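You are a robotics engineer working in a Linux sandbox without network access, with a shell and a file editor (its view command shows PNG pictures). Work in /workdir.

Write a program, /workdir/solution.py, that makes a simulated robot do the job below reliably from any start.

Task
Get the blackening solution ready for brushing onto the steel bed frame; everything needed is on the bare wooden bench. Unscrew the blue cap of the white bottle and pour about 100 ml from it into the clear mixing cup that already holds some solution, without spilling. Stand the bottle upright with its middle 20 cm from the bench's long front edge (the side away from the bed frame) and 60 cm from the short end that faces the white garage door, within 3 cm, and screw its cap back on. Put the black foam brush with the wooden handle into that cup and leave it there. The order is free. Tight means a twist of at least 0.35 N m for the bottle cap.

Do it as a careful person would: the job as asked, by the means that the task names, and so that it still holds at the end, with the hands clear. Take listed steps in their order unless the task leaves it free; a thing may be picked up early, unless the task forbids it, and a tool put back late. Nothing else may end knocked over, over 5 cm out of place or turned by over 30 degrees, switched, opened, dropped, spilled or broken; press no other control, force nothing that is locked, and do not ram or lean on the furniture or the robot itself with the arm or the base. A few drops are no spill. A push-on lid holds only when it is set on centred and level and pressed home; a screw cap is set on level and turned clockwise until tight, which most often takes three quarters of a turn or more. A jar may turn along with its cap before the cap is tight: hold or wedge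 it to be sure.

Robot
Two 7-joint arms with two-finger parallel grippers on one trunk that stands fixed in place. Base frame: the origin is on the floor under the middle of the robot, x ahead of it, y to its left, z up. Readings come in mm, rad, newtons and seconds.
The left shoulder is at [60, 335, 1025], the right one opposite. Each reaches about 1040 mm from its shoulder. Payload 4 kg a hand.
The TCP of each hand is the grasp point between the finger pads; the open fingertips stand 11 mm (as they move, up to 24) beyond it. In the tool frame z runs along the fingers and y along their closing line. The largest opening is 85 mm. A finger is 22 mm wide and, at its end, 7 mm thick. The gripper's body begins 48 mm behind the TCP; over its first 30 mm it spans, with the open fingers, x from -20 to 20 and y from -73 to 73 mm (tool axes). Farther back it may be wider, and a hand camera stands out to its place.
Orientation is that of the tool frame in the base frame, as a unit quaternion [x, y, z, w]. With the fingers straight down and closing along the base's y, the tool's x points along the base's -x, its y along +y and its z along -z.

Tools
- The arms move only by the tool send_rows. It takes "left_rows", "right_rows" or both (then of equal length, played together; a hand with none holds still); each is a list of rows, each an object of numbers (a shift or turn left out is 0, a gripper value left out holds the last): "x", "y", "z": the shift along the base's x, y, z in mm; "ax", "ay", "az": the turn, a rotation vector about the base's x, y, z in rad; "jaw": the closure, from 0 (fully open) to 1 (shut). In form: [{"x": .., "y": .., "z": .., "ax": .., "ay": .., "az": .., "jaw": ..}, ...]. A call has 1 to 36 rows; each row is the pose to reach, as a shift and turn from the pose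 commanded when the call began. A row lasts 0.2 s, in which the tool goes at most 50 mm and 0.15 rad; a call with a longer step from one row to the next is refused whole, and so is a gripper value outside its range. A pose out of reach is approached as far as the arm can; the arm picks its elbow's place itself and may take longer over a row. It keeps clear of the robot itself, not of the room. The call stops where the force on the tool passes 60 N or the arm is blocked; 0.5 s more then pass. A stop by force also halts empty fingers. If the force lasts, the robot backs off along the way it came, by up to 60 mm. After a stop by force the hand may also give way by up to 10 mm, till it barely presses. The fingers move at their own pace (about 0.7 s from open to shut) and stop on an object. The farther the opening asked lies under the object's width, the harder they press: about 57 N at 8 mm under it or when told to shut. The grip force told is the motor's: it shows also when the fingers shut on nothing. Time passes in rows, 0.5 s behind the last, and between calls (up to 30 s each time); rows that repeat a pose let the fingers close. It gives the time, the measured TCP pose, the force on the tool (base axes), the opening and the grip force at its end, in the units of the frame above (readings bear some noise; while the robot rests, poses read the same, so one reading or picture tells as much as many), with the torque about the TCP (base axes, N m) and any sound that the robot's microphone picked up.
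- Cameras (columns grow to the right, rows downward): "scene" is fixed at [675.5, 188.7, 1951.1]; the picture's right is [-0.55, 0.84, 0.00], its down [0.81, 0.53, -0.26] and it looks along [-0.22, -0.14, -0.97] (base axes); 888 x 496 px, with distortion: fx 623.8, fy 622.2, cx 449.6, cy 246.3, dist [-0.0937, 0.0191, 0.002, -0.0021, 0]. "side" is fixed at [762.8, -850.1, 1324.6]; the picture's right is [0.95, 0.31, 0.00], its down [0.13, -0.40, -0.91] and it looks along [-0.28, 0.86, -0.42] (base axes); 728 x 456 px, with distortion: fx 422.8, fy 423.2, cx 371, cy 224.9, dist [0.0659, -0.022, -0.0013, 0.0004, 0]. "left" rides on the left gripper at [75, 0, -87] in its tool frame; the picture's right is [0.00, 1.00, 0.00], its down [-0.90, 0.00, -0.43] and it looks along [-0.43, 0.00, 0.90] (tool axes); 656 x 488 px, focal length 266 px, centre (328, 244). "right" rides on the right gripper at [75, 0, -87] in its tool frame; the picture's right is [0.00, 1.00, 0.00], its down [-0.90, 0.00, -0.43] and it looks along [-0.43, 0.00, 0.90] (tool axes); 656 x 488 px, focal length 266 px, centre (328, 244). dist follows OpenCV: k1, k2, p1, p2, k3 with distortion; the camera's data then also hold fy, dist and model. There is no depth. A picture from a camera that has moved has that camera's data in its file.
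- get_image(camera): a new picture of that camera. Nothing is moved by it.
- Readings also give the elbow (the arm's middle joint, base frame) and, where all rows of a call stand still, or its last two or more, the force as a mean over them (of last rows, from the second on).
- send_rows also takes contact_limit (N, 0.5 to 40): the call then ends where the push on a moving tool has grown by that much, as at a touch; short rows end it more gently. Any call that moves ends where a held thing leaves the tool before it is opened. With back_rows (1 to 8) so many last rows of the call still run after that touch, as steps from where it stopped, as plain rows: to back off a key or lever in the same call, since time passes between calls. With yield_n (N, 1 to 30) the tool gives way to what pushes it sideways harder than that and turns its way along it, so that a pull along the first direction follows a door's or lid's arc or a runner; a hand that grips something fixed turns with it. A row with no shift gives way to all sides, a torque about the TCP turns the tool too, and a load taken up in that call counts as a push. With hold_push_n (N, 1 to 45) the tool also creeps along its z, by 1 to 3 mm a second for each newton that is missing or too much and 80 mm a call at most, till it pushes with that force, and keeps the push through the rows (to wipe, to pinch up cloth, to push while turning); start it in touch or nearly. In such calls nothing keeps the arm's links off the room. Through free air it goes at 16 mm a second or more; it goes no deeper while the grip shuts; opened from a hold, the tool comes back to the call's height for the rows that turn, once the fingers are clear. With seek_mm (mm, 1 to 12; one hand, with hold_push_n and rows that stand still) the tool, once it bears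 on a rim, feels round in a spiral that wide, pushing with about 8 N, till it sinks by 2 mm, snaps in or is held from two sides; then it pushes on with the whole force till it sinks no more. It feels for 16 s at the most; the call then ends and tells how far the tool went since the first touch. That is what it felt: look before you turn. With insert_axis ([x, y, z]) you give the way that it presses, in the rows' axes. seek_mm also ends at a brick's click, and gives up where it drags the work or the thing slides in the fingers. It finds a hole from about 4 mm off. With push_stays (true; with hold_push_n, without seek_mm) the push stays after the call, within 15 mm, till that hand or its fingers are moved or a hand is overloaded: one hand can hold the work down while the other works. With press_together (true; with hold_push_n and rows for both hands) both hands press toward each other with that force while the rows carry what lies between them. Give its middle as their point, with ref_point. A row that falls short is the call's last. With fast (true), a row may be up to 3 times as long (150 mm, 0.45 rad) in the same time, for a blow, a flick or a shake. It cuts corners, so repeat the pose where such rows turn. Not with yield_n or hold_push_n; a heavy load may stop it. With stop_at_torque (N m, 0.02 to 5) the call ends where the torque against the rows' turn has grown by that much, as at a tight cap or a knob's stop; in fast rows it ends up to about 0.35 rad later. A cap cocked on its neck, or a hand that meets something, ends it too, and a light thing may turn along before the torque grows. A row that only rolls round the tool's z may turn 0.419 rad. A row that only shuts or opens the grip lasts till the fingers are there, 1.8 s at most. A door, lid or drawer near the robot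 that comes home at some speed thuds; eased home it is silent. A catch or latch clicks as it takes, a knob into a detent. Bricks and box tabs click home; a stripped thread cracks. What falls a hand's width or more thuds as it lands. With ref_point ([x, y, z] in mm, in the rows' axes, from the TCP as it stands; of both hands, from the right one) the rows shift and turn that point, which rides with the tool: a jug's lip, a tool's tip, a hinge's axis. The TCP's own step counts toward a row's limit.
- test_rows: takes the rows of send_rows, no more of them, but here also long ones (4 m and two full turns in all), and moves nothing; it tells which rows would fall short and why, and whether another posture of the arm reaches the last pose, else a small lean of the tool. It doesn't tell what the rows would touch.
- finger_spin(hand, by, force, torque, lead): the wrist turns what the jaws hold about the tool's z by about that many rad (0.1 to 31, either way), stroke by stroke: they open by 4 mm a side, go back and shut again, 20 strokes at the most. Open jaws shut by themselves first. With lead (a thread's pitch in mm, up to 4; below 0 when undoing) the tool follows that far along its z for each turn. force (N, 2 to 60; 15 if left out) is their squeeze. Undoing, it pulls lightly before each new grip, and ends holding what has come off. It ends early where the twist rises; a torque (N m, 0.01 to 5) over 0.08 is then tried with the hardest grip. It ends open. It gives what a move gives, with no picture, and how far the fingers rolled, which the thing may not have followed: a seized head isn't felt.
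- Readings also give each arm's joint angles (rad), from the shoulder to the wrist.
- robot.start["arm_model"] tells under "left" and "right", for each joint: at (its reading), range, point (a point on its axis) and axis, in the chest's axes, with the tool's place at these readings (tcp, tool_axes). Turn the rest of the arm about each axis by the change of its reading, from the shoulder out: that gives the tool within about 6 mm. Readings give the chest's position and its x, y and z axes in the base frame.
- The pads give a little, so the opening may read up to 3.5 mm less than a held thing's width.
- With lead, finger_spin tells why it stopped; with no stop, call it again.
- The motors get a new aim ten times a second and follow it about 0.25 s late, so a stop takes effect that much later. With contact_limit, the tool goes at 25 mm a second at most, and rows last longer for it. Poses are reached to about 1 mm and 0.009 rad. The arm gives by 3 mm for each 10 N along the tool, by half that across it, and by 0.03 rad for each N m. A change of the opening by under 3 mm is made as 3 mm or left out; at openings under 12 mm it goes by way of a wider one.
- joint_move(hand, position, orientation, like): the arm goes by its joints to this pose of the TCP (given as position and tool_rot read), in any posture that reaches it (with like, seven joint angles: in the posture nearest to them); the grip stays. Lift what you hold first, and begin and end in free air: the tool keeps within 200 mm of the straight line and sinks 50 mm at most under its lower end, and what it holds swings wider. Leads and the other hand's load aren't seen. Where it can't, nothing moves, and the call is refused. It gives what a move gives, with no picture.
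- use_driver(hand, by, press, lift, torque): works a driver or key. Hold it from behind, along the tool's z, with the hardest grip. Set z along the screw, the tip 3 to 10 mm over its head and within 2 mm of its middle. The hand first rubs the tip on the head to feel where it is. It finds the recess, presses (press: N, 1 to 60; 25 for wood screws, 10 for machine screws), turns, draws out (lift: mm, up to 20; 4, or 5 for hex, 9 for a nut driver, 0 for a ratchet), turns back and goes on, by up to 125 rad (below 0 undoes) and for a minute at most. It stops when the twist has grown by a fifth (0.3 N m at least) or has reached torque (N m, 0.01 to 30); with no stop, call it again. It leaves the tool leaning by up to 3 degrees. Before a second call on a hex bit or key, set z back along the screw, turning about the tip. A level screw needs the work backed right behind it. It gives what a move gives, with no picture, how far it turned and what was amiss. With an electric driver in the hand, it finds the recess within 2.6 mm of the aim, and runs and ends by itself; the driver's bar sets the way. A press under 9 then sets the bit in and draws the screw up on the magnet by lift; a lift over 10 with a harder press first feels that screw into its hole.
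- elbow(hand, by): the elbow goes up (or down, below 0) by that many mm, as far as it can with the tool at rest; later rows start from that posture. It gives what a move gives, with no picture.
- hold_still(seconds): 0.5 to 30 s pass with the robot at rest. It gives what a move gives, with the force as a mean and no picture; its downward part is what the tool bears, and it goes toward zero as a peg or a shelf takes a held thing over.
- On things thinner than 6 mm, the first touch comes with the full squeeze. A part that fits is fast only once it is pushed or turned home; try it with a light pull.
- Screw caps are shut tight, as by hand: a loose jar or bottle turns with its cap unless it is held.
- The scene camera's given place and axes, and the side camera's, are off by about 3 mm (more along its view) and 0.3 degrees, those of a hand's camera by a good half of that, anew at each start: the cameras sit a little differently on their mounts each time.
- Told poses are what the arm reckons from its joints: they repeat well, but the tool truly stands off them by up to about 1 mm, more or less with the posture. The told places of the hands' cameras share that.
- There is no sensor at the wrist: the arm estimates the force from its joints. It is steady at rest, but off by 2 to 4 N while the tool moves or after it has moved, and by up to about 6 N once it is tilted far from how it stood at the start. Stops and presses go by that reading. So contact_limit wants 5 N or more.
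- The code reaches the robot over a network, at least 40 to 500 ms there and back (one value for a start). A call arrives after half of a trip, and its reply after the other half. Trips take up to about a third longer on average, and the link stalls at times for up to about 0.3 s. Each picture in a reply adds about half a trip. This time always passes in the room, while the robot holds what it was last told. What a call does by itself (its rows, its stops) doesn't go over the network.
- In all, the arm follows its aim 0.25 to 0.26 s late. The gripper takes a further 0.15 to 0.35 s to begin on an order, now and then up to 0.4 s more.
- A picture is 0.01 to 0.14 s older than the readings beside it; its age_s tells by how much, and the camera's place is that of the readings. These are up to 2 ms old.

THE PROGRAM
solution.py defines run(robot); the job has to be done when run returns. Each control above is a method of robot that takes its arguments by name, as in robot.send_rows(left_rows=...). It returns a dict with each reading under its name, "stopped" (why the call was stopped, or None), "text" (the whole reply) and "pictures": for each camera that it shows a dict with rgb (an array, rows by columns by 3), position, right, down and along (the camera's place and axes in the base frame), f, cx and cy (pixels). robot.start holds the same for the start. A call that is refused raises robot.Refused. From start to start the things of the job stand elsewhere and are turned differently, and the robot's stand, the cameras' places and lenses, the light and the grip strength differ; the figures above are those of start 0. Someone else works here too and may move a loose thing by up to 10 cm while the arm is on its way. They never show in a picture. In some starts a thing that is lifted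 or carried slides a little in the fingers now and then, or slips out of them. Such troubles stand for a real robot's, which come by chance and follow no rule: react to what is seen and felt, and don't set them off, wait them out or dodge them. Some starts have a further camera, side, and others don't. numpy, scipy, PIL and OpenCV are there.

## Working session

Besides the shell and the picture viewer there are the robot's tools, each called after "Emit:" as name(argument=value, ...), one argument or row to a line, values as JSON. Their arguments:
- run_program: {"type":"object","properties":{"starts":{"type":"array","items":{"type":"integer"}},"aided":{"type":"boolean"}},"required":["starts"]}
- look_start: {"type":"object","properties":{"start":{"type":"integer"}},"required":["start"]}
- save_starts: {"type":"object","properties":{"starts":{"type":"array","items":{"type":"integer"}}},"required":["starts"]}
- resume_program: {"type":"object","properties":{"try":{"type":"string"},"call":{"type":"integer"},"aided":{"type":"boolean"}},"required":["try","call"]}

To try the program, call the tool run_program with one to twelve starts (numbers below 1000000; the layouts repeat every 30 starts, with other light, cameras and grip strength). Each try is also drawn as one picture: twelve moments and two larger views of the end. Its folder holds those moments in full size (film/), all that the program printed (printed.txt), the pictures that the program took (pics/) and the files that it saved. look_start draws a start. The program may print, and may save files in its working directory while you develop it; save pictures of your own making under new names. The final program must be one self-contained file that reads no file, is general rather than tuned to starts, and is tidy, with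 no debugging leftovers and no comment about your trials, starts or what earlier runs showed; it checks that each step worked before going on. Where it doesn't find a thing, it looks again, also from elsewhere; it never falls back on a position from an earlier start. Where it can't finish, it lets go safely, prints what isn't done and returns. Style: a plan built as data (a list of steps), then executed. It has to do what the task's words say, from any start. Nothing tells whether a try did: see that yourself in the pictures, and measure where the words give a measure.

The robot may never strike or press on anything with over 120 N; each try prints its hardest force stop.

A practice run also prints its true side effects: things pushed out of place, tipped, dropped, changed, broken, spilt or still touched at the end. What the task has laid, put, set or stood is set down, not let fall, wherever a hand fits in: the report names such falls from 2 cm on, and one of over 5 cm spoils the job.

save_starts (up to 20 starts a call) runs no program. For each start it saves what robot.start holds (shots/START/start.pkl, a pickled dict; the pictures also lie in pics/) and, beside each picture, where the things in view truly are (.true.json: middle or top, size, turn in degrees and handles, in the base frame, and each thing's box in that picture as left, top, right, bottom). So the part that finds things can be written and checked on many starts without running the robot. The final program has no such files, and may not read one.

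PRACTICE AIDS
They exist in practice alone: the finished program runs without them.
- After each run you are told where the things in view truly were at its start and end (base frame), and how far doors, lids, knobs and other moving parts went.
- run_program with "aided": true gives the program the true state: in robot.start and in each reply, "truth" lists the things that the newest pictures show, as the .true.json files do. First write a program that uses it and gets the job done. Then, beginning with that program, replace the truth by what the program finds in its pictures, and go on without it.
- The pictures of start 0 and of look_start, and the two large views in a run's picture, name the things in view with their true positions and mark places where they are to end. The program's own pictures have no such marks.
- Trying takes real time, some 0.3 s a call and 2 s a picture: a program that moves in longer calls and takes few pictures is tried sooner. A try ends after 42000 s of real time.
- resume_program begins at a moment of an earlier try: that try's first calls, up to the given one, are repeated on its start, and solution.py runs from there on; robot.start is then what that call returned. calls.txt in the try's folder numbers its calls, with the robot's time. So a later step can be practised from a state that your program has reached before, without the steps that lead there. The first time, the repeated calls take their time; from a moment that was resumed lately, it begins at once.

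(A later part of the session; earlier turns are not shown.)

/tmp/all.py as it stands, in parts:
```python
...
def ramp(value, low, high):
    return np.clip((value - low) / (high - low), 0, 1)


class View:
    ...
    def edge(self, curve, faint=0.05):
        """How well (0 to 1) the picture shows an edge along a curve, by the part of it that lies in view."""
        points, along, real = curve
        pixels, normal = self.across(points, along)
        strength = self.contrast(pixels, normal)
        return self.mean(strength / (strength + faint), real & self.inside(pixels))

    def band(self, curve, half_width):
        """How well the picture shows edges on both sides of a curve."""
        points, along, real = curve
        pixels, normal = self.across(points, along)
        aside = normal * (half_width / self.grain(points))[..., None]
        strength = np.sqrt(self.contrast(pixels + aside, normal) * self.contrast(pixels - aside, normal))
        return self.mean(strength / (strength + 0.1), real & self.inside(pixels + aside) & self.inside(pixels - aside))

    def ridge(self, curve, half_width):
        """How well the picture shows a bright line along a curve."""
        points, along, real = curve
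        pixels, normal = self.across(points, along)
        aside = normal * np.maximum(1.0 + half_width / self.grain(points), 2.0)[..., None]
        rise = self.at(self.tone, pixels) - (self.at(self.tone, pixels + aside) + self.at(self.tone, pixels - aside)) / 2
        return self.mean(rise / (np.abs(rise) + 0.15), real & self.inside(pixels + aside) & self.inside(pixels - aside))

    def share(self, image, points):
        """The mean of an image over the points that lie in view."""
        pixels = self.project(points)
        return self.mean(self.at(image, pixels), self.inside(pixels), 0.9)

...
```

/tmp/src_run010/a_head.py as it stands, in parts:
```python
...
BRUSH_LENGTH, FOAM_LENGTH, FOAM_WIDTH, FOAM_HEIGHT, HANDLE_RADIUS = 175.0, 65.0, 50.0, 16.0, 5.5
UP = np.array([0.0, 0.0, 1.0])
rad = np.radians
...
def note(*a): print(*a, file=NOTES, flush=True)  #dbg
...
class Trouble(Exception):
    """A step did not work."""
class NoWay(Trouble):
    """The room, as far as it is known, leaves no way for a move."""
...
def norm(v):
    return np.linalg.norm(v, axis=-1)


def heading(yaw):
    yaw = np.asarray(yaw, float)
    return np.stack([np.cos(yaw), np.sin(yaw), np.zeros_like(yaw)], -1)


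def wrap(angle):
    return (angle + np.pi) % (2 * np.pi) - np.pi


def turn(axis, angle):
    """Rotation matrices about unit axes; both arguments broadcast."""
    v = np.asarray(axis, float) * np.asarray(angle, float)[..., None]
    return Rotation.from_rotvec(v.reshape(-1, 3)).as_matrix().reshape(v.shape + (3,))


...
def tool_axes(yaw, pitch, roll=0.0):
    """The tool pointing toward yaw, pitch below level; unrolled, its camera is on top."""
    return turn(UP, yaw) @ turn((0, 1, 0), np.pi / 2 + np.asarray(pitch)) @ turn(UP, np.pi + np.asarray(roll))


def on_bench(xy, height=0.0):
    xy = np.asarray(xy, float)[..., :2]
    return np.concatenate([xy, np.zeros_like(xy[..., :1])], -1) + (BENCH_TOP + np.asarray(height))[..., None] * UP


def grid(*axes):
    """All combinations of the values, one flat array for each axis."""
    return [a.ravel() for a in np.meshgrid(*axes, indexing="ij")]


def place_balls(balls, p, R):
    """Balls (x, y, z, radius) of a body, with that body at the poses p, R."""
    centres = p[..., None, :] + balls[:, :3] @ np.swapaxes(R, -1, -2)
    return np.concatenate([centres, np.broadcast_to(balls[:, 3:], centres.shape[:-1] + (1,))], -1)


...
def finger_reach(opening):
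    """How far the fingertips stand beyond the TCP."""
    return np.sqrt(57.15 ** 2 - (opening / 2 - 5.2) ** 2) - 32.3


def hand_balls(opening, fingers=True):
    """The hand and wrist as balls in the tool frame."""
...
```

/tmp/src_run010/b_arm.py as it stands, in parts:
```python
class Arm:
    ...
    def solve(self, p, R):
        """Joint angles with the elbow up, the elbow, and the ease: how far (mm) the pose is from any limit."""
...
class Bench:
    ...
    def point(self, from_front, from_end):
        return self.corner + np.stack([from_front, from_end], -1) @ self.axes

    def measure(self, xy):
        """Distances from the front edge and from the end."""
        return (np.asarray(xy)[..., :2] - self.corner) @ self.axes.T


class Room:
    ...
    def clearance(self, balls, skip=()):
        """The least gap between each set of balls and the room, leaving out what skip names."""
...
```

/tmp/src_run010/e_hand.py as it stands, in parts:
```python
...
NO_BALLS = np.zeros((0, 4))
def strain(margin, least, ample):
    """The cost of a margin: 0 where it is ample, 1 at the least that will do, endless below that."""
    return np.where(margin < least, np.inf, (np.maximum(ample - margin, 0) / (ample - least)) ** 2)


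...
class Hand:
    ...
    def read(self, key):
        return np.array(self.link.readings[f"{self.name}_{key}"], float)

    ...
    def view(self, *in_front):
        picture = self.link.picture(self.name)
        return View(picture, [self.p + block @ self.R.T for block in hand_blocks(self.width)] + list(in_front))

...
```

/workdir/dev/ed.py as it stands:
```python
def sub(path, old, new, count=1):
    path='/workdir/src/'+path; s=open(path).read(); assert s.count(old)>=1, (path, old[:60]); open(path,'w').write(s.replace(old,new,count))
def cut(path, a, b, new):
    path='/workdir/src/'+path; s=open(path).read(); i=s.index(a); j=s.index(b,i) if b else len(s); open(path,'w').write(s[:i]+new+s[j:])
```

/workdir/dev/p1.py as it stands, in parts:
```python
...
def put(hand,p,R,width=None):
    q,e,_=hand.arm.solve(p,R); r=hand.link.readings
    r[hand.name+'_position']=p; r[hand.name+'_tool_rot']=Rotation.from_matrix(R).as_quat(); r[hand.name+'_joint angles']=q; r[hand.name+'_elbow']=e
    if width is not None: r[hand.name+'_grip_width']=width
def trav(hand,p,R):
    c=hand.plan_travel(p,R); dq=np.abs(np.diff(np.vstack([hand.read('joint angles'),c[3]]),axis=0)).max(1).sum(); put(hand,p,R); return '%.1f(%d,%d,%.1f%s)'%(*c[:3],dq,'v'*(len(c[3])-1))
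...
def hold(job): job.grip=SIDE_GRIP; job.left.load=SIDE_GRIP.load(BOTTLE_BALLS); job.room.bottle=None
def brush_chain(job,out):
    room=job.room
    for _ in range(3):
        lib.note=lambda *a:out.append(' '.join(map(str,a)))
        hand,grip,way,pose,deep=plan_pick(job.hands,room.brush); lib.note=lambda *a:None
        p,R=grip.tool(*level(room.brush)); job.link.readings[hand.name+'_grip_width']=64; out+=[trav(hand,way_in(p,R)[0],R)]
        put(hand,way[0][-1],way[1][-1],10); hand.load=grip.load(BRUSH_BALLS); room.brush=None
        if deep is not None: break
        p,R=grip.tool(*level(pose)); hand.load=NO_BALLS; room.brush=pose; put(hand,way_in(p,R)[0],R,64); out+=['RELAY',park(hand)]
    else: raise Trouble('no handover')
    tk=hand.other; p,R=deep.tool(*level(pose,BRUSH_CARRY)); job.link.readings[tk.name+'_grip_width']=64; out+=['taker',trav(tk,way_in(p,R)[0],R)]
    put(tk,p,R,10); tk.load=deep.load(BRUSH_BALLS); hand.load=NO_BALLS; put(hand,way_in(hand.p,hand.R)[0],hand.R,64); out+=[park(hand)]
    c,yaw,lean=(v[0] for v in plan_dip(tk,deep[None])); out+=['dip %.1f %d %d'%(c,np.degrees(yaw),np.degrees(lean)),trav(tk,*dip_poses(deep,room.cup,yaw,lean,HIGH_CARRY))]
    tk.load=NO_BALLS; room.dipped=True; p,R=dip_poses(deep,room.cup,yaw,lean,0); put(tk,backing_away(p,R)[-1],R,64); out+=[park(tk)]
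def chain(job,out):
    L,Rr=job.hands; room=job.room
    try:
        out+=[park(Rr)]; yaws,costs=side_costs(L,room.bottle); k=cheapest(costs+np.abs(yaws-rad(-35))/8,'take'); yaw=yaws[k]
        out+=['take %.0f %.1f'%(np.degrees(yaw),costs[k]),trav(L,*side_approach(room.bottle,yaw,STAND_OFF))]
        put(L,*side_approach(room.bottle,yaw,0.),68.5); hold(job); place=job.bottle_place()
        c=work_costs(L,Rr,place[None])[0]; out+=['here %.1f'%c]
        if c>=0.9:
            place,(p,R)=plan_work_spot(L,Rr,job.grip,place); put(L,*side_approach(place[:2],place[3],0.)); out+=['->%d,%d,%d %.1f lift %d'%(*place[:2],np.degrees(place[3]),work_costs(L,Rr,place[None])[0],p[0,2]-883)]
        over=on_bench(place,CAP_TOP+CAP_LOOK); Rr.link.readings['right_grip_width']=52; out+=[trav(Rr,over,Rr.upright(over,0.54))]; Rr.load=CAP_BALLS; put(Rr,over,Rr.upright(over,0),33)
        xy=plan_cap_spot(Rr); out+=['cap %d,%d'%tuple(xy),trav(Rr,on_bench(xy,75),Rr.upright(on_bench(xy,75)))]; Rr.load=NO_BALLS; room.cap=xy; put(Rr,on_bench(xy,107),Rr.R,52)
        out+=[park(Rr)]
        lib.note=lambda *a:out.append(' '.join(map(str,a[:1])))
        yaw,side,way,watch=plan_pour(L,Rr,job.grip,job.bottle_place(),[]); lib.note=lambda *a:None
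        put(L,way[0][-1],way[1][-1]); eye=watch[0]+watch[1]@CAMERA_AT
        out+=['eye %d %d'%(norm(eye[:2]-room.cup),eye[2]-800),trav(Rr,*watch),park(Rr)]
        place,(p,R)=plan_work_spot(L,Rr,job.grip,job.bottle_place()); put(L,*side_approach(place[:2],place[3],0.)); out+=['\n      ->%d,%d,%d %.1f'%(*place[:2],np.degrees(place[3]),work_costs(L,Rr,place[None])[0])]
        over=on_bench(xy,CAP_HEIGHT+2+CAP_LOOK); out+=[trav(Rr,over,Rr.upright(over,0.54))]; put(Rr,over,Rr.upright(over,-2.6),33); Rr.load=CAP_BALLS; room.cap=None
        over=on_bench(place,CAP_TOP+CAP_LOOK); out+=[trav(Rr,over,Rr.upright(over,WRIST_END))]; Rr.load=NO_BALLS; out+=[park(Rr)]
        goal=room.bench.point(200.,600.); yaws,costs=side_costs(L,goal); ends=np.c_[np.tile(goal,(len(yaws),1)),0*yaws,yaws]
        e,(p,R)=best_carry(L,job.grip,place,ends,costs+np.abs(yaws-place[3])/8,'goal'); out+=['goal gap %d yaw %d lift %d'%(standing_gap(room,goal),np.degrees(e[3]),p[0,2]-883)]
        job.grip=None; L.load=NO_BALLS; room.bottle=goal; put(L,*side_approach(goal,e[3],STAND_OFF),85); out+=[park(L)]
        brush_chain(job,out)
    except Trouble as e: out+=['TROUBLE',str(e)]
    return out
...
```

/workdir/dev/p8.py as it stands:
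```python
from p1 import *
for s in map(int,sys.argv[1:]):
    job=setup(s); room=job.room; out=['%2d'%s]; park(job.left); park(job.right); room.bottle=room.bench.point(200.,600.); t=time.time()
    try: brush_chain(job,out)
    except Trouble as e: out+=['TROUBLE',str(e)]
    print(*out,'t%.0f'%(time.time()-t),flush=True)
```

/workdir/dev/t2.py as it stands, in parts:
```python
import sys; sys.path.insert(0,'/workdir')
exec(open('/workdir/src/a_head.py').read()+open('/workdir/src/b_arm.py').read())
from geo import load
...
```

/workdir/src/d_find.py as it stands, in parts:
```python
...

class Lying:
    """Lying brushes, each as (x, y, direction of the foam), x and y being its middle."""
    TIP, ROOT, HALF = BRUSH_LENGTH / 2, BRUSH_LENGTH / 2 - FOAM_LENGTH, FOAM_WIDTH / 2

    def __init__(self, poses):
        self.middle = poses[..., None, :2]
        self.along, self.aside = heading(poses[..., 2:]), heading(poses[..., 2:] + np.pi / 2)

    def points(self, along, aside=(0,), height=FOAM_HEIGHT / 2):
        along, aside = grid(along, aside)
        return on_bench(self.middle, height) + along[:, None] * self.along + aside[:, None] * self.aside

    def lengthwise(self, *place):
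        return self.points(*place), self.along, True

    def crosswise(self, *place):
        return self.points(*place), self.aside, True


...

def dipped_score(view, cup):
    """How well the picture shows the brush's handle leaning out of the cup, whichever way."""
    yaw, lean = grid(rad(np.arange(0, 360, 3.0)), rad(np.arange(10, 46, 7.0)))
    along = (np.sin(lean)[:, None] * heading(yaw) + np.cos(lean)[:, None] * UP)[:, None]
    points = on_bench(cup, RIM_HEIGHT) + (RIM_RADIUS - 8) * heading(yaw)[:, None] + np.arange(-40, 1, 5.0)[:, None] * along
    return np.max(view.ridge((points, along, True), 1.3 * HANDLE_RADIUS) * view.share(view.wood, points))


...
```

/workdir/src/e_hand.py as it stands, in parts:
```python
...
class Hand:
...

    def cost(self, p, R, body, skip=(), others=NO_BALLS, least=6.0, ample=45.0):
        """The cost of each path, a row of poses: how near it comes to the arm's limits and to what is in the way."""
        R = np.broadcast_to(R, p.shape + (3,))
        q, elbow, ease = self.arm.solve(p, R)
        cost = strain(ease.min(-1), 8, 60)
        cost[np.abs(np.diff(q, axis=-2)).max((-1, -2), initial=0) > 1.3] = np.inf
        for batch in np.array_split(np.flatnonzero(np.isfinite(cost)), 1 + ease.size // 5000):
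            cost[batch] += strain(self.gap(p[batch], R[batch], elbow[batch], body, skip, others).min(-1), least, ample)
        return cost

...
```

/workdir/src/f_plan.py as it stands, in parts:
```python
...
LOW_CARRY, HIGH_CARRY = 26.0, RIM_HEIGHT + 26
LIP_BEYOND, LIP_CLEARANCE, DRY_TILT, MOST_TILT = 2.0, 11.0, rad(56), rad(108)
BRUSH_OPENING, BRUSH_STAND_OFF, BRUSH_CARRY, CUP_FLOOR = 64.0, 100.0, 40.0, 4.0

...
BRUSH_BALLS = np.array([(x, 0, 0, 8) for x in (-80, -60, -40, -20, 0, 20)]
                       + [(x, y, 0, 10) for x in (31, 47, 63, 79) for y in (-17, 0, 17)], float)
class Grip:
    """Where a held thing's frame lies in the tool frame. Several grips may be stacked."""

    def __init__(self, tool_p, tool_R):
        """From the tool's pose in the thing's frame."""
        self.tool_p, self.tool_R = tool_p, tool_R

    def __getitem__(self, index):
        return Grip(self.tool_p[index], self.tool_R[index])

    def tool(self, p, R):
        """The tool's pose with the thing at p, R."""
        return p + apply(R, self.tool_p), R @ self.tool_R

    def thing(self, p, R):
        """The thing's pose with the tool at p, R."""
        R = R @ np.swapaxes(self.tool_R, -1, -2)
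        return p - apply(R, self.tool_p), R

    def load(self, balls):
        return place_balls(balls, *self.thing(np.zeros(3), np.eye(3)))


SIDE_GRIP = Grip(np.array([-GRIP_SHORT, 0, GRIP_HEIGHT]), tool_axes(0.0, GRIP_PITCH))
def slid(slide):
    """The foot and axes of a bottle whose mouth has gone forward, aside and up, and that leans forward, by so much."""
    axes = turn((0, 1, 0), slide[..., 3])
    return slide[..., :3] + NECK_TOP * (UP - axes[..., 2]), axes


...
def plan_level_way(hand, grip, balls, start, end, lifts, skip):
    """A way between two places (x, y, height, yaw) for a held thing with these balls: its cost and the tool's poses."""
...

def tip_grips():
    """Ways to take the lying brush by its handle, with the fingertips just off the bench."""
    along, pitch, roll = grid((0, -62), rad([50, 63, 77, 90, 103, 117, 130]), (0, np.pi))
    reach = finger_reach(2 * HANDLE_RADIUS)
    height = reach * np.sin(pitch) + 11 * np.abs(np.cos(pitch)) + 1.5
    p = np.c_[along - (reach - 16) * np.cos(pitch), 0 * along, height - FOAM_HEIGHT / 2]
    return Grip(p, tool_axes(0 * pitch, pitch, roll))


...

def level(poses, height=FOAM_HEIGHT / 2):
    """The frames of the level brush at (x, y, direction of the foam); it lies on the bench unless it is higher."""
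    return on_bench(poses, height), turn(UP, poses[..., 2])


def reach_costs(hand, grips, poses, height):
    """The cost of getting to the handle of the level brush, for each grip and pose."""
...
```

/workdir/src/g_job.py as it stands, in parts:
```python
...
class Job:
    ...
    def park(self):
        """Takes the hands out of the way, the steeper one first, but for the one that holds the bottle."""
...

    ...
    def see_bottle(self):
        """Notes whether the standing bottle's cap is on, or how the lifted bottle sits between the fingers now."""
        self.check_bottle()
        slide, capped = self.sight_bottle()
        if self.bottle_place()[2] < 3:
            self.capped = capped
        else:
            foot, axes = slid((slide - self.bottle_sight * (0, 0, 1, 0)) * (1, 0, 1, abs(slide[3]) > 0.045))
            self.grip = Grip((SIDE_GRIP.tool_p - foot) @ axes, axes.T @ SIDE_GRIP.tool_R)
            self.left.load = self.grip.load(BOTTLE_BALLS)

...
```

View /workdir/pics/z.png

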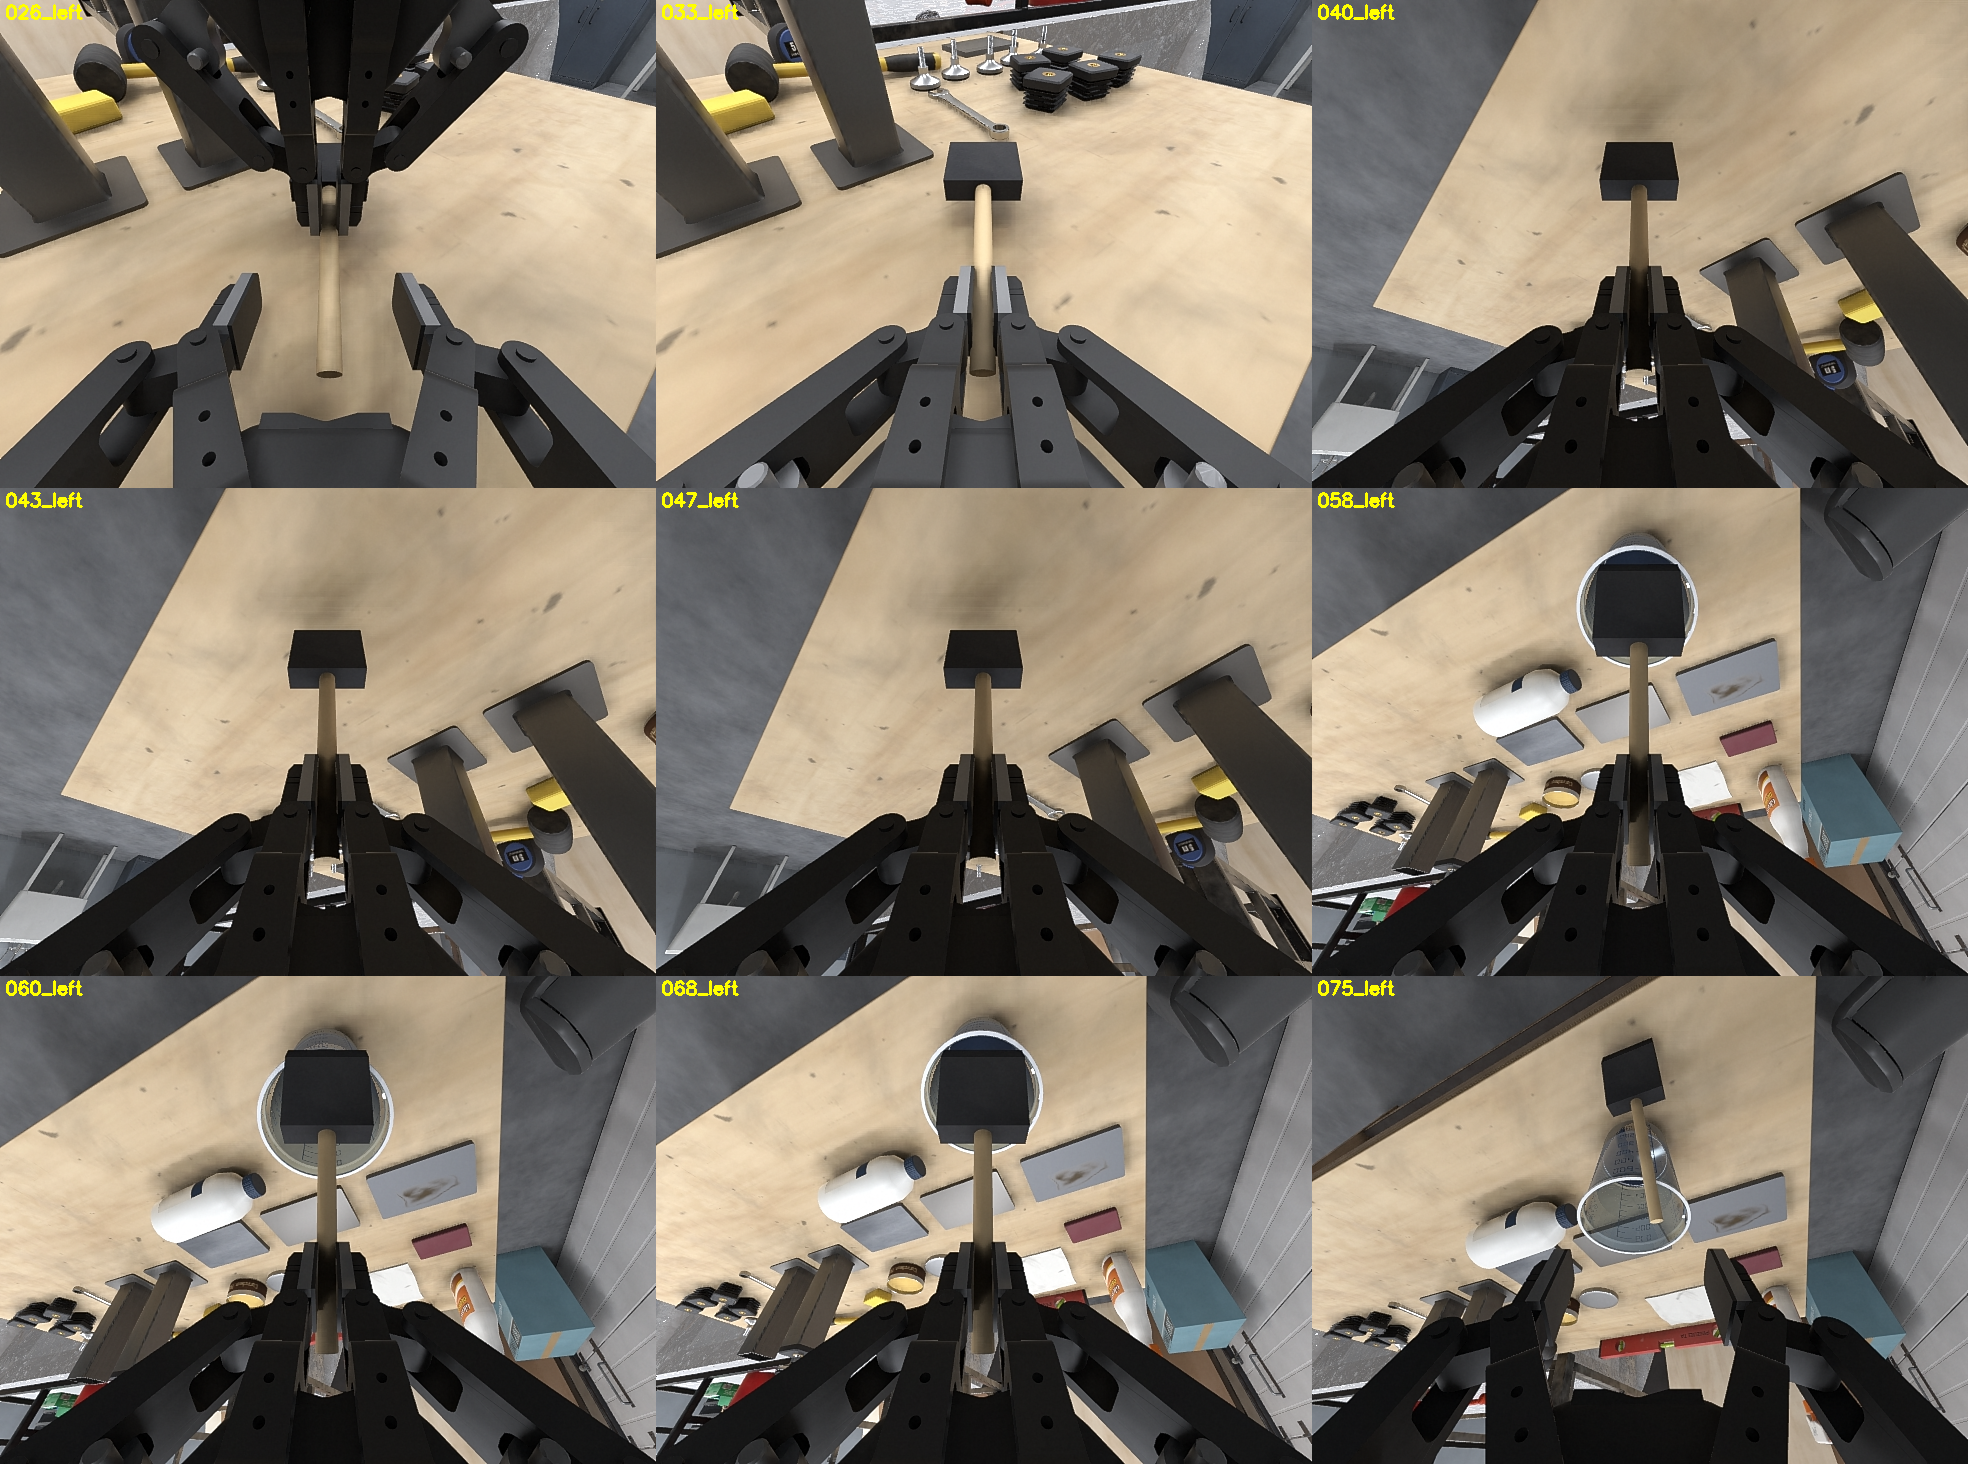

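```bash
cd /workdir && cp -r src /tmp/src_handover && cd dev && python3 - <<'E'
from ed import *
# ---- geometry
sub('b_arm.py','''def grid(*axes):''','''def level(poses, height=FOAM_HEIGHT / 2):
    """The frames of the level brush at (x, y, direction of the foam); it lies on the bench unless it is higher."""
    return on_bench(poses, height), turn(UP, poses[..., 2])


def grid(*axes):''') if 'def grid' in open('/workdir/src/b_arm.py').read() else sub('a_head.py','''def grid(*axes):''','''def level(poses, height=FOAM_HEIGHT / 2):
    """The frames of the level brush at (x, y, direction of the foam); it lies on the bench unless it is higher."""
    return on_bench(poses, height), turn(UP, poses[..., 2])


def grid(*axes):''')
# ---- finding
cut('d_find.py','class Lying:','def dipped_score','''class Brush:
    """Brushes by their frames: the origin is the middle, x runs along the handle to the foam, y across the foam."""
    TIP, ROOT, HALF, FACE = BRUSH_LENGTH / 2, BRUSH_LENGTH / 2 - FOAM_LENGTH, FOAM_WIDTH / 2, FOAM_HEIGHT / 2

    def __init__(self, middle, axes):
        self.middle, self.axes = middle[..., None, :], np.swapaxes(axes, -1, -2)

    def points(self, along, aside=(0,), above=0):
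        return self.middle + np.stack(grid(along, aside, (above,)), -1) @ self.axes

    def lengthwise(self, *place):
        return self.points(*place), self.axes[..., :1, :], True

    def crosswise(self, *place):
        return self.points(*place), self.axes[..., 1:2, :], True


def brush_score(view, poses):
    """How well the whole lying brush fits each pose."""
    brush = Brush(*level(poses))
    tip, root, half = brush.TIP, brush.ROOT, brush.HALF
    foam = np.linspace(root + 6, tip - 6, 5)
    dark = view.share(view.dark, brush.points(foam, np.linspace(5 - half, half - 5, 5), 4))
    sides = view.edge(brush.lengthwise(foam, (-half, half), 2))
    ends = view.edge(brush.crosswise((root, tip), (5 - half, 13 - half, half - 13, half - 5)))
    axis = brush.lengthwise(np.linspace(6 - tip, root - 8, 12))
    handle = view.ridge(axis, 1.3 * HANDLE_RADIUS) * view.share(view.wood, axis[0])
    return dark ** 2 * (0.25 * sides + 0.15 * ends + 0.8 * handle)


def handle_score(view, poses):
    """How well the handle with its free end fits each pose, for a camera close by."""
    brush = Brush(*level(poses))
    last, rest, beyond = (view.band(brush.lengthwise(np.linspace(*stretch, 8) - brush.TIP), HANDLE_RADIUS)
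                          for stretch in ((2, 16), (22, 85), (-18, -4)))
    return np.sqrt(rest * np.maximum(last - 0.7 * beyond, 0))


def near_brush_score(view, poses):
    """How well the handle and the foam's root fit each pose, for a camera close by."""
    brush = Brush(*level(poses))
    root, aside = brush.ROOT, (-20, -12, 12, 20)
    dark = view.share(view.dark, brush.points((root + 3, root + 9), aside, 4))
    bare = 1 - view.share(view.dark, brush.points((root - 14, root - 20), aside))
    sides = view.edge(brush.lengthwise((root + 4, root + 10), (-brush.HALF, brush.HALF), 4))
    end = view.edge(brush.crosswise((root,), aside, -7))
    return dark * bare * (0.15 * sides + 0.3 * end + handle_score(view, poses))


def held_brush_score(view, middle, axes):
    """How well the brush fits each frame, for the camera of the hand that holds the handle's end."""
    brush = Brush(middle, axes)
    foam, across = np.linspace(brush.ROOT + 4, brush.TIP - 4, 8), (-21, -16, -11, 11, 16, 21)
    dark = view.share(view.dark, brush.points(foam[::2], across, brush.FACE))
    curves = (brush.lengthwise(foam, (-brush.HALF,), brush.FACE), brush.lengthwise(foam, (brush.HALF,), brush.FACE),
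              brush.crosswise((brush.TIP,), across, brush.FACE), brush.crosswise((brush.ROOT,), across, -brush.FACE))
    outline = sum(view.edge(curve, 0.15) for curve in curves)
    handle = view.band(brush.lengthwise(brush.ROOT - np.linspace(4, 40, 8)), HANDLE_RADIUS)
    return dark * (outline + handle) / 5


''')
# ---- hand
sub('e_hand.py','''    def cost(self, p, R, body, skip=(), others=NO_BALLS, least=6.0, ample=45.0):
        """The cost of each path, a row of poses: how near it comes to the arm's limits and to what is in the way."""
        R = np.broadcast_to(R, p.shape + (3,))
        q, elbow, ease = self.arm.solve(p, R)
        cost = strain(ease.min(-1), 8, 60)
        cost[np.abs(np.diff(q, axis=-2)).max((-1, -2), initial=0) > 1.3] = np.inf
        for batch in np.array_split(np.flatnonzero(np.isfinite(cost)), 1 + ease.size // 5000):
''','''    def reach(self, p, R):
        """What it costs that each path, a row of poses, comes near the arm's limits; and the elbow along it."""
        q, elbow, ease = self.arm.solve(p, R)
        jumps = np.abs(np.diff(q, axis=-2)).max((-1, -2), initial=0) > 1.3
        return np.where(jumps, np.inf, strain(ease.min(-1), 8, 60)), elbow

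    def cost(self, p, R, body, skip=(), others=NO_BALLS, least=6.0, ample=45.0):
        """The cost of each path: how near it comes to the arm's limits and to what is in the way."""
        R = np.broadcast_to(R, p.shape + (3,))
        cost, elbow = self.reach(p, R)
        for batch in np.array_split(np.flatnonzero(np.isfinite(cost)), 1 + p.size // 15000):
''')
# ---- planning
sub('f_plan.py','''    def load(self, balls):''','''    def after(self, p, R):
        """The grip after the thing has slid to p, R in its own frame."""
        return Grip((self.tool_p - p) @ R, R.T @ self.tool_R)

    def load(self, balls):''')
sub('f_plan.py','''    """Where a held thing's frame lies in the tool frame. Several grips may be stacked."""''','''    """Where a held thing's frame lies in the tool frame."""''')
sub('f_plan.py','''    def __getitem__(self, index):
        return Grip(self.tool_p[index], self.tool_R[index])

''','')
sub('f_plan.py','BRUSH_OPENING, BRUSH_STAND_OFF, BRUSH_CARRY, CUP_FLOOR = 64.0, 100.0, 40.0, 4.0','BRUSH_OPENING, BRUSH_STAND_OFF, BRUSH_CARRY, HANDLE_END, CUP_FLOOR = 64.0, 100.0, 40.0, -62.0, 4.0')
cut('f_plan.py','def tip_grips():',None,'''def brush_grip(along, pitch, roll=0.0):
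    """The grip on the lying brush's handle, with the fingertips just off the bench."""
    reach = finger_reach(2 * HANDLE_RADIUS)
    height = reach * np.sin(pitch) + 11 * abs(np.cos(pitch)) + 1.5
    return Grip(np.array([along - (reach - 16) * np.cos(pitch), 0, height - FOAM_HEIGHT / 2]), tool_axes(0.0, pitch, roll))


DIP_GRIPS = [brush_grip(HANDLE_END, pitch) for pitch in rad([42, 50, 58])]
RELAY_GRIPS = [brush_grip(*how) for how in zip(*grid((0, HANDLE_END), rad([50, 70, 90, 110, 130]), (0, np.pi)))]

Move = namedtuple("Move", "hand grip end dip")


def swung(slide):
    """The frame of a brush whose handle has gone forward, aside and up between the pads, and has turned, by so much."""
    axes = turn((0, 1, 0), slide[..., 3])
    return slide[..., :3] + HANDLE_END * ((1, 0, 0) - axes[..., 0]), axes


def way_in(p, R):
    """The way of the open hand to the handle."""
    return p[..., None, :] - np.array([BRUSH_STAND_OFF, 60, 25, 0])[:, None] * R[..., None, :, 2]


def pick_costs(hand, grip, poses):
    """The cost of getting to the handle of the brush that lies at each pose."""
    p, R = grip.tool(*level(poses))
    path = np.concatenate([way_in(p, R), p[:, None] + BRUSH_CARRY * UP], 1)
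    return hand.cost(path, R[:, None], hand_balls(BRUSH_OPENING), ("brush", "bench"), hand.other.balls, 0, 25)


def resting_costs(room, poses):
    """What it costs that the brush at each pose is near other things, or near an edge that it could fall over."""
    balls = place_balls(BRUSH_BALLS, *level(poses))
    return strain(room.clearance(balls, ("brush", "bench")), 12, 50) + strain(room.bench.measure(balls).min((1, 2)), 20, 130)


def dipping(cup, yaw, lean, height):
    """The frame of the brush with its foam down in the cup's middle, and that high over the cup's floor."""
    R = turn(UP, yaw) @ turn((0, 1, 0), np.pi / 2 + lean)
    return on_bench(cup, CUP_FLOOR + FOAM_LENGTH / 2 + height) - (BRUSH_LENGTH - FOAM_LENGTH) / 2 * R[..., 0], R


def backing_away(p, R):
    """The way of the open hand from the brush in the cup."""
    return p[..., None, :] - np.array([40, 90.0])[:, None] * R[..., None, :, 2]


def dip_costs(hand, grip, yaw, lean):
    """The cost of lowering the brush into the cup, and of backing away, for each yaw and lean."""
    p, R = grip.tool(*dipping(hand.room.cup, yaw[:, None], lean[:, None], np.linspace(HIGH_CARRY, 0, 3)))
    path = np.concatenate([p, backing_away(p[:, -1], R[:, 0])], 1)
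    return hand.cost(path, R, hand_balls(BRUSH_OPENING), ("brush",), hand.other.balls, 4, 20) + 3 * lean ** 2


def rising(pose, cup, yaw, lean):
    """The frames of the brush from level at a pose beside the cup to hanging over the cup."""
    t = np.linspace(0, 1, 11)
    turned, shifted = ramp(t, 0.1, 1), np.c_[ramp(t, 0.4, 1), ramp(t, 0.4, 1), ramp(t, 0, 0.5)]
    R = (turn(UP, pose[..., 2:] + (yaw[..., None] - pose[..., 2:]) * turned)
         @ turn((0, 1, 0), (np.pi / 2 + lean[..., None]) * turned))
    first, last = (p + Brush.TIP * axes[..., 0] for p, axes in (level(pose, BRUSH_CARRY), dipping(cup, yaw, lean, HIGH_CARRY)))
    return first[..., None, :] + shifted * (last - first)[..., None, :] - Brush.TIP * R[..., 0], R


def plan_dips(hand, grip, yaws):
    """Poses beside the cup for the level brush, the cost of going on from each into the cup, and the yaw and lean there."""
    room = hand.room
    around, away, yaw = grid(rad(np.arange(0, 360, 30.0)), (100, 140), yaws)
    poses = np.c_[room.cup + (away[:, None] * heading(around) - Brush.TIP * heading(yaw))[:, :2], yaw]
    costs = resting_costs(room, poses) + 0.5 * pick_costs(hand, grip, poses)
    best = np.argsort(costs)[:min(200, np.isfinite(costs).sum())]
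    index, spin, lean = grid(best, rad(np.arange(-160, 161, 40.0)), rad([0, -14, 14]))
    poses, yaw = poses[index], poses[index, 2] + spin
    costs = costs[index] + dip_costs(hand, grip, yaw, lean) + np.abs(spin) / 4
    fine = np.flatnonzero(np.isfinite(costs))
    frames = rising(poses[fine], room.cup, yaw[fine], lean[fine])
    costs[fine] += (hand.cost(*grip.tool(*frames), hand_balls(2 * HANDLE_RADIUS), ("brush",), hand.other.balls)
                    + strain(room.clearance(place_balls(BRUSH_BALLS, *frames), ("brush",)).min(1), 10, 25))
    best = np.argsort(costs)[:np.isfinite(costs).sum()]
    best = best[np.unique(index[best], return_index=True)[1]]
    return poses[best], costs[best], np.c_[yaw, lean][best]


def distance_costs(starts, ends):
    return norm(ends[..., :2] - starts[..., :2]) / 600 + np.abs(ends[..., 2] - starts[..., 2]) / 8


def plan_pick(hands, brush):
    """How to move the lying brush on, and the low way for that.

    Where no grip leads from here into the cup, the move has no dip: the brush is laid down at its end and taken anew.
    """
    room, yaws = hands[0].room, brush[2] + rad(np.arange(-280, 281, 20.0))
    from_front, from_end, yaw = grid((80, 120, 160, 200), np.arange(250, 1000, 60.0), yaws)
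    rests = np.c_[room.bench.point(from_front, from_end), yaw]
    rests = rests[np.isfinite(resting_costs(room, rests))]
    options = [(hand, grip, *plan_dips(hand, grip, yaws)) for hand in hands for grip in DIP_GRIPS]
    anew = np.min([pick_costs(hand, grip, rests) + (costs + distance_costs(rests[:, None], ends)).min(1, initial=np.inf)
                   for hand, grip, ends, costs, _ in options], 0) + resting_costs(room, rests) + 0.6
    rests, anew = rests[np.isfinite(anew)], anew[np.isfinite(anew)]
    options += [(hand, grip, rests, anew + pick_costs(hand, grip, rests) + grip.tool_R[0, 2] ** 2, [None] * len(rests))
                for hand in hands for grip in RELAY_GRIPS]
    guesses = []
    for hand, grip, ends, costs, dips in options:
        costs = costs + pick_costs(hand, grip, brush[None]) + distance_costs(brush, ends)
        fine = np.flatnonzero(np.isfinite(costs))
        straight = brush + np.linspace(0, 1, 9)[:, None] * (ends[fine, None] - brush)
        costs[fine] += hand.reach(*grip.tool(*level(straight, BRUSH_CARRY)))[0]
        for _ in range(min(6, len(costs))):
            k = np.argmin(costs)
            guesses.append((costs[k], Move(hand, grip, ends[k], dips[k])))
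            costs[distance_costs(ends[k], ends) < 0.15] = np.inf
    best = (np.inf,)
    for guess, move in sorted(guesses, key=lambda choice: choice[0])[:60]:
        if guess < best[0]:
            cost, way = plan_level_way(move.hand, move.grip, BRUSH_BALLS, np.insert(brush, 2, BRUSH_CARRY),
                                       np.insert(move.end, 2, BRUSH_CARRY), [BRUSH_CARRY], ("brush", "bench"))
            best = min(best, (guess + 0.5 * cost, move, way), key=lambda choice: choice[0])
    if not np.isfinite(best[0]):
        raise NoWay("there is no way to take the brush")
    m = best[1]; note("brush plan %.2f" % best[0], m.hand.name, "along %d pitch %d roll %d" % (m.grip.tool_p[0], np.degrees(np.arccos(m.grip.tool_R[0, 2])), m.grip.tool_R[1, 1] < 0 ), m.end - brush, "RELAY" if m.dip is None else ("at", room.bench.measure(m.end), "yaw %d spin %d lean %d" % tuple(np.degrees([wrap(m.end[2]), m.dip[0] - m.end[2], m.dip[1]]))))  #dbg
    return best[1:]
''')
sub('g_job.py','''            foot, axes = slid((slide - self.bottle_sight * (0, 0, 1, 0)) * (1, 0, 1, abs(slide[3]) > 0.045))
            self.grip = Grip((SIDE_GRIP.tool_p - foot) @ axes, axes.T @ SIDE_GRIP.tool_R)
''','''            self.grip = SIDE_GRIP.after(*slid((slide - self.bottle_sight * (0, 0, 1, 0)) * (1, 0, 1, abs(slide[3]) > 0.045)))
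''')
s=open('p1.py').read(); i=s.index('def brush_chain'); j=s.index('def chain')
open('p1.py','w').write(s[:i]+'''def brush_chain(job,out):
    room=job.room
    for _ in range(3):
        lib.note=lambda *a:out.append('\\n     '+' '.join(map(str,a)))
        move,way=plan_pick(job.hands,room.brush); lib.note=lambda *a:None
        hand,grip,pose,dip=move
        p,R=grip.tool(*level(room.brush)); job.link.readings[hand.name+'_grip_width']=64; out+=[trav(hand,way_in(p,R)[0],R)]
        if dip is not None: break
        p,R=grip.tool(*level(pose)); room.brush=pose; put(hand,way_in(p,R)[0],R,64); out+=[park(hand)]
    else: raise Trouble('no dip')
    room.brush=None; room.dipped=True; p,R=grip.tool(*dipping(room.cup,*dip,0)); put(hand,backing_away(p,R)[-1],R,64); out+=[park(hand)]
'''+s[j:])
E
(python3 p8.py $(seq 0 14) > /tmp/a.txt 2>&1 &); python3 p8.py $(seq 15 29) > /tmp/b.txt 2>&1; sleep 5; cat /tmp/a.txt /tmp/b.txt
```

```text
 0 
     brush plan 2.25 right along 0 pitch 90 roll 1 [5.08 8.8  1.4 ] RELAY 0.6(0,0,4.9) 0.2(0,0,0.7) 
     brush plan 1.78 left along -66 pitch 58 roll 1 [-68.47 415.19   2.44] ('at', array([ 90.97, 434.9 ]), 'yaw 77 spin 40 lean 0') 0.7(50,110,1.9) 0.3(110,0,1.0) t1
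 1 
     brush plan 1.70 left along -66 pitch 58 roll 1 [-26.63 458.14   1.4 ] ('at', array([122.29, 422.23]), 'yaw 71 spin 40 lean 0') 0.8(0,110,3.5) 0.3(110,0,0.9) t1
 2 
     brush plan 2.44 right along -62 pitch 90 roll 1 [-37.14  61.16  -2.09] RELAY 0.3(0,0,1.3) 0.3(0,0,0.9) 
     brush plan 2.06 right along 0 pitch 90 roll 1 [0. 0. 0.] RELAY 0.3(0,0,0.8) 0.3(0,0,0.8) 
     brush plan 2.06 right along 0 pitch 90 roll 1 [0. 0. 0.] RELAY 0.3(0,0,0.8) 0.3(0,0,0.8) TROUBLE no dip t1
 3 
     brush plan 3.20 right along 0 pitch 90 roll 1 [ -3.99 -25.88   1.05] RELAY 0.6(0,0,4.4) 0.3(0,0,0.8) 
     brush plan 2.64 left along -66 pitch 58 roll 1 [-63.82 462.15   2.09] ('at', array([ 95.4 , 327.96]), 'yaw 67 spin 39 lean 0') 0.7(0,110,2.1) 0.3(110,0,0.9) t1
 4 
     brush plan 3.64 right along 3 pitch 110 roll 1 [-52.71 209.23   1.05] RELAY 0.5(0,0,4.2) 0.3(0,0,0.8) 
     brush plan 2.88 left along -66 pitch 58 roll 1 [-65.35 414.04   2.44] ('at', array([ 54.81, 375.94]), 'yaw 65 spin 40 lean 0') 0.6(0,110,1.5) 0.4(110,0,0.9) t1
 5 
     brush plan 3.11 right along 0 pitch 90 roll 1 [ 45.34 104.39  -2.09] RELAY 0.3(0,0,1.2) 0.3(0,0,0.8) 
     brush plan 2.34 left along -66 pitch 58 roll 1 [-89.69 565.77  -0.7 ] ('at', array([ 67.53, 224.67]), 'yaw -90 spin -40 lean 0') 0.7(0,110,2.1) 0.5(110,0,1.3) t1
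 6 
     brush plan 2.52 right along -65 pitch 70 roll 1 [ 64.02 594.48  -0.35] RELAY 0.2(0,0,0.7) 0.5(110,0,1.1) 
     brush plan 0.41 left along -66 pitch 58 roll 1 [-7.39  2.81  0.  ] ('at', array([112.61, 367.2 ]), 'yaw 77 spin 40 lean 0') 0.7(0,50,4.4) 0.3(110,0,1.0) t1
 7 
     brush plan 2.24 right along 0 pitch 90 roll 1 [-26.08 -31.46   1.05] RELAY 0.6(0,0,4.8) 0.2(0,0,0.7) 
     brush plan 2.04 right along 0 pitch 90 roll 1 [0. 0. 0.] RELAY 0.2(0,0,0.7) 0.2(0,0,0.7) 
     brush plan 2.04 right along 0 pitch 90 roll 1 [0. 0. 0.] RELAY 0.2(0,0,0.7) 0.2(0,0,0.7) TROUBLE no dip t2
 8 
     brush plan 3.13 right along 3 pitch 110 roll 1 [-120.28   18.98    0.7 ] RELAY 0.6(0,0,4.3) 0.3(0,0,0.8) 
     brush plan 2.49 left along -66 pitch 58 roll 1 [-54.29 399.18   2.79] ('at', array([ 65.19, 390.89]), 'yaw 83 spin 39 lean 0') 0.6(0,110,1.4) 0.3(110,0,1.1) t1
 9 
     brush plan 2.34 right along 0 pitch 90 roll 0 [ 33.72 239.68  -1.4 ] RELAY 0.3(0,0,2.2) 0.2(0,0,0.7) 
     brush plan 1.16 right along -66 pitch 58 roll 1 [-63.62 140.21   0.35] ('at', array([ 96.79, 649.6 ]), 'yaw 111 spin 39 lean 0') 0.5(0,0,3.6) 0.6(110,0,1.7) t2
10 
     brush plan 2.75 right along 0 pitch 90 roll 0 [-3.44 12.81  2.44] RELAY 0.5(0,50,2.7) 0.3(0,0,0.8) 
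     brush plan 2.05 left along -66 pitch 58 roll 1 [-89.99 306.37   2.09] ('at', array([ 67.81, 484.29]), 'yaw 70 spin 39 lean 0') 0.7(0,110,2.2) 0.4(110,0,1.0) t1
11 
     brush plan 2.41 right along -62 pitch 90 roll 1 [-28.17 540.52   0.  ] RELAY 0.2(0,0,0.9) 0.5(50,0,1.4v) 
     brush plan 0.81 left along -66 pitch 58 roll 1 [ 48.51 105.96   0.35] ('at', array([168.29, 323.95]), 'yaw 92 spin 40 lean 0') 0.7(0,110,4.4) 0.3(110,0,1.0) t2
12 
     brush plan 3.12 right along 0 pitch 90 roll 0 [32.94 72.31  2.44] RELAY 0.4(0,0,2.5) 0.3(0,0,0.8) 
     brush plan 2.34 left along -66 pitch 58 roll 1 [-94.45 485.83   2.09] ('at', array([ 64.34, 304.4 ]), 'yaw 77 spin 39 lean 0') 0.7(0,110,2.3) 0.3(110,0,1.0) t1
13 
     brush plan 2.58 right along 0 pitch 90 roll 1 [ 9.18 45.5  -1.75] RELAY 0.3(0,0,1.6) 0.2(0,0,0.7) 
     brush plan 2.29 right along 0 pitch 90 roll 1 [0. 0. 0.] RELAY 0.2(0,0,0.7) 0.2(0,0,0.7) 
     brush plan 2.29 right along 0 pitch 90 roll 1 [0. 0. 0.] RELAY 0.2(0,0,0.7) 0.2(0,0,0.7) TROUBLE no dip t1
14 
     brush plan 2.88 right along 0 pitch 90 roll 1 [ -1.03 131.41  -0.7 ] RELAY 0.4(0,50,2.4) 0.2(0,0,0.7) 
     brush plan 2.17 left along -66 pitch 58 roll 1 [-83.02 417.88   2.09] ('at', array([ 75.93, 432.33]), 'yaw 67 spin 39 lean 0') 0.7(0,110,2.3) 0.3(110,0,1.0) t1
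15 
     brush plan 4.09 right along -56 pitch 130 roll 1 [-84.6   27.4    0.35] RELAY 0.7(0,0,3.8) 0.4(0,0,1.0) 
     brush plan 2.37 left along -66 pitch 58 roll 1 [-30.93 346.97   2.44] ('at', array([ 89.43, 443.  ]), 'yaw 70 spin 39 lean 0') 0.6(0,110,1.5) 0.3(110,0,1.0) t1
16 
     brush plan 2.24 right along -62 pitch 90 roll 1 [ 58.74 288.24  -1.05] RELAY 0.2(0,0,0.7) 0.3(0,0,0.8) 
     brush plan 1.47 left along -67 pitch 49 roll 1 [-63.04 293.67   0.7 ] ('at', array([136.53, 436.43]), 'yaw 56 spin 40 lean 0') 1.0(50,110,3.8) 0.3(50,0,0.8) t1
17 
     brush plan 2.39 right along 0 pitch 90 roll 1 [  6.37 102.07   0.7 ] RELAY 0.5(0,0,4.5) 0.2(0,0,0.7) 
     brush plan 2.07 left along -66 pitch 58 roll 1 [-11.47 621.44   0.  ] ('at', array([105.98, 228.61]), 'yaw -87 spin -40 lean 0') 0.6(0,110,1.4) 0.5(110,0,1.5) t1
18 
     brush plan 1.09 right along -66 pitch 58 roll 1 [-29.58  42.14   1.4 ] ('at', array([ 94.12, 698.12]), 'yaw 109 spin 39 lean 0') 0.3(0,0,1.3) 0.6(110,0,1.9) t1
19 
     brush plan 1.43 right along -67 pitch 49 roll 1 [ 29.   365.94   1.05] ('at', array([ 97.75, 666.88]), 'yaw 104 spin 39 lean 0') 0.2(0,0,0.7) 0.5(50,0,1.7) t1
20 
     brush plan 1.74 left along -66 pitch 58 roll 1 [ 26.49 412.68   1.75] ('at', array([129.95, 395.47]), 'yaw 57 spin 40 lean -14') 0.6(0,50,2.5) 0.2(50,0,0.7) t1
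21 
     brush plan 2.50 right along -62 pitch 90 roll 1 [ 79.39 186.85  -0.7 ] RELAY 0.3(0,0,1.5) 0.3(0,0,0.9) 
     brush plan 1.62 left along -66 pitch 58 roll 1 [-121.47  206.71    1.05] ('at', array([ 78.17, 523.49]), 'yaw 68 spin 40 lean 0') 0.8(0,110,3.6) 0.3(110,0,1.0) t1
22 
     brush plan 2.64 right along 0 pitch 90 roll 1 [121.16  35.96   1.05] RELAY 0.5(0,0,4.3) 0.2(0,0,0.7) 
     brush plan 1.83 left along -66 pitch 58 roll 1 [-58.16 429.46   2.09] ('at', array([101.02, 360.65]), 'yaw 71 spin 39 lean 0') 0.7(0,110,2.3) 0.3(110,0,1.0) t2
23 
     brush plan 3.34 left along 0 pitch 90 roll 1 [ 79.63 283.77   0.35] RELAY 0.5(0,50,1.1) 0.2(0,0,0.7) 
     brush plan 1.44 left along -66 pitch 58 roll 1 [-61.85 -42.55  -0.35] ('at', array([ 58.13, 292.52]), 'yaw -103 spin -40 lean 0') 0.2(0,0,0.8) 0.5(110,0,1.5) t1
24 
     brush plan 2.43 right along 0 pitch 90 roll 1 [ 73.73 116.96   1.4 ] RELAY 0.6(0,0,5.0) 0.3(0,0,0.7) 
     brush plan 1.94 left along -66 pitch 58 roll 1 [-31.3  429.77   2.44] ('at', array([129.96, 420.14]), 'yaw 65 spin 39 lean 0') 0.6(0,110,1.5) 0.3(110,0,0.9) t1
25 
     brush plan 2.20 right along -62 pitch 90 roll 1 [-46.31 359.64  -0.35] RELAY 0.3(0,0,0.9) 0.5(110,0,1.2) 
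     brush plan 0.63 left along -66 pitch 58 roll 1 [ 4.73 55.74  0.  ] ('at', array([124.49, 374.24]), 'yaw 62 spin 39 lean 0') 0.7(0,50,4.3) 0.3(110,0,0.9) t1
26 
     brush plan 3.32 right along -62 pitch 90 roll 1 [54.05 75.71 -2.44] RELAY 0.2(0,0,0.7) 0.3(0,0,0.9) 
     brush plan 2.64 left along -66 pitch 58 roll 1 [-120.51  304.64    1.4 ] ('at', array([ 39.05, 425.53]), 'yaw 84 spin 0 lean -14') 0.8(0,110,3.6) 0.3(50,0,0.8) t1
27 
     brush plan 3.06 right along 0 pitch 90 roll 1 [ 25.84 112.76   1.75] RELAY 0.6(0,0,4.9) 0.3(0,0,0.8) 
     brush plan 2.26 left along -66 pitch 58 roll 1 [-86.77 463.24   2.09] ('at', array([ 72.89, 386.82]), 'yaw 65 spin 39 lean 0') 0.7(0,110,2.1) 0.3(110,0,0.9) t1
28 
     brush plan 3.02 right along 3 pitch 110 roll 1 [-83.84  63.78   0.7 ] RELAY 0.6(0,0,4.2) 0.3(0,0,0.8) 
     brush plan 2.40 left along -66 pitch 58 roll 1 [-38.53 504.98  -0.35] ('at', array([ 80.36, 285.11]), 'yaw -96 spin -40 lean 0') 0.6(0,110,1.3) 0.5(110,0,1.4) t1
29 
     brush plan 3.34 right along 0 pitch 90 roll 1 [127.6   97.75   1.05] RELAY 0.5(0,0,4.2) 0.3(0,0,0.8) 
     brush plan 2.50 left along -66 pitch 58 roll 1 [-98.   415.42   2.09] ('at', array([ 60.95, 374.83]), 'yaw 77 spin 39 lean 0') 0.7(0,110,2.4) 0.4(110,0,1.0) t1
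```

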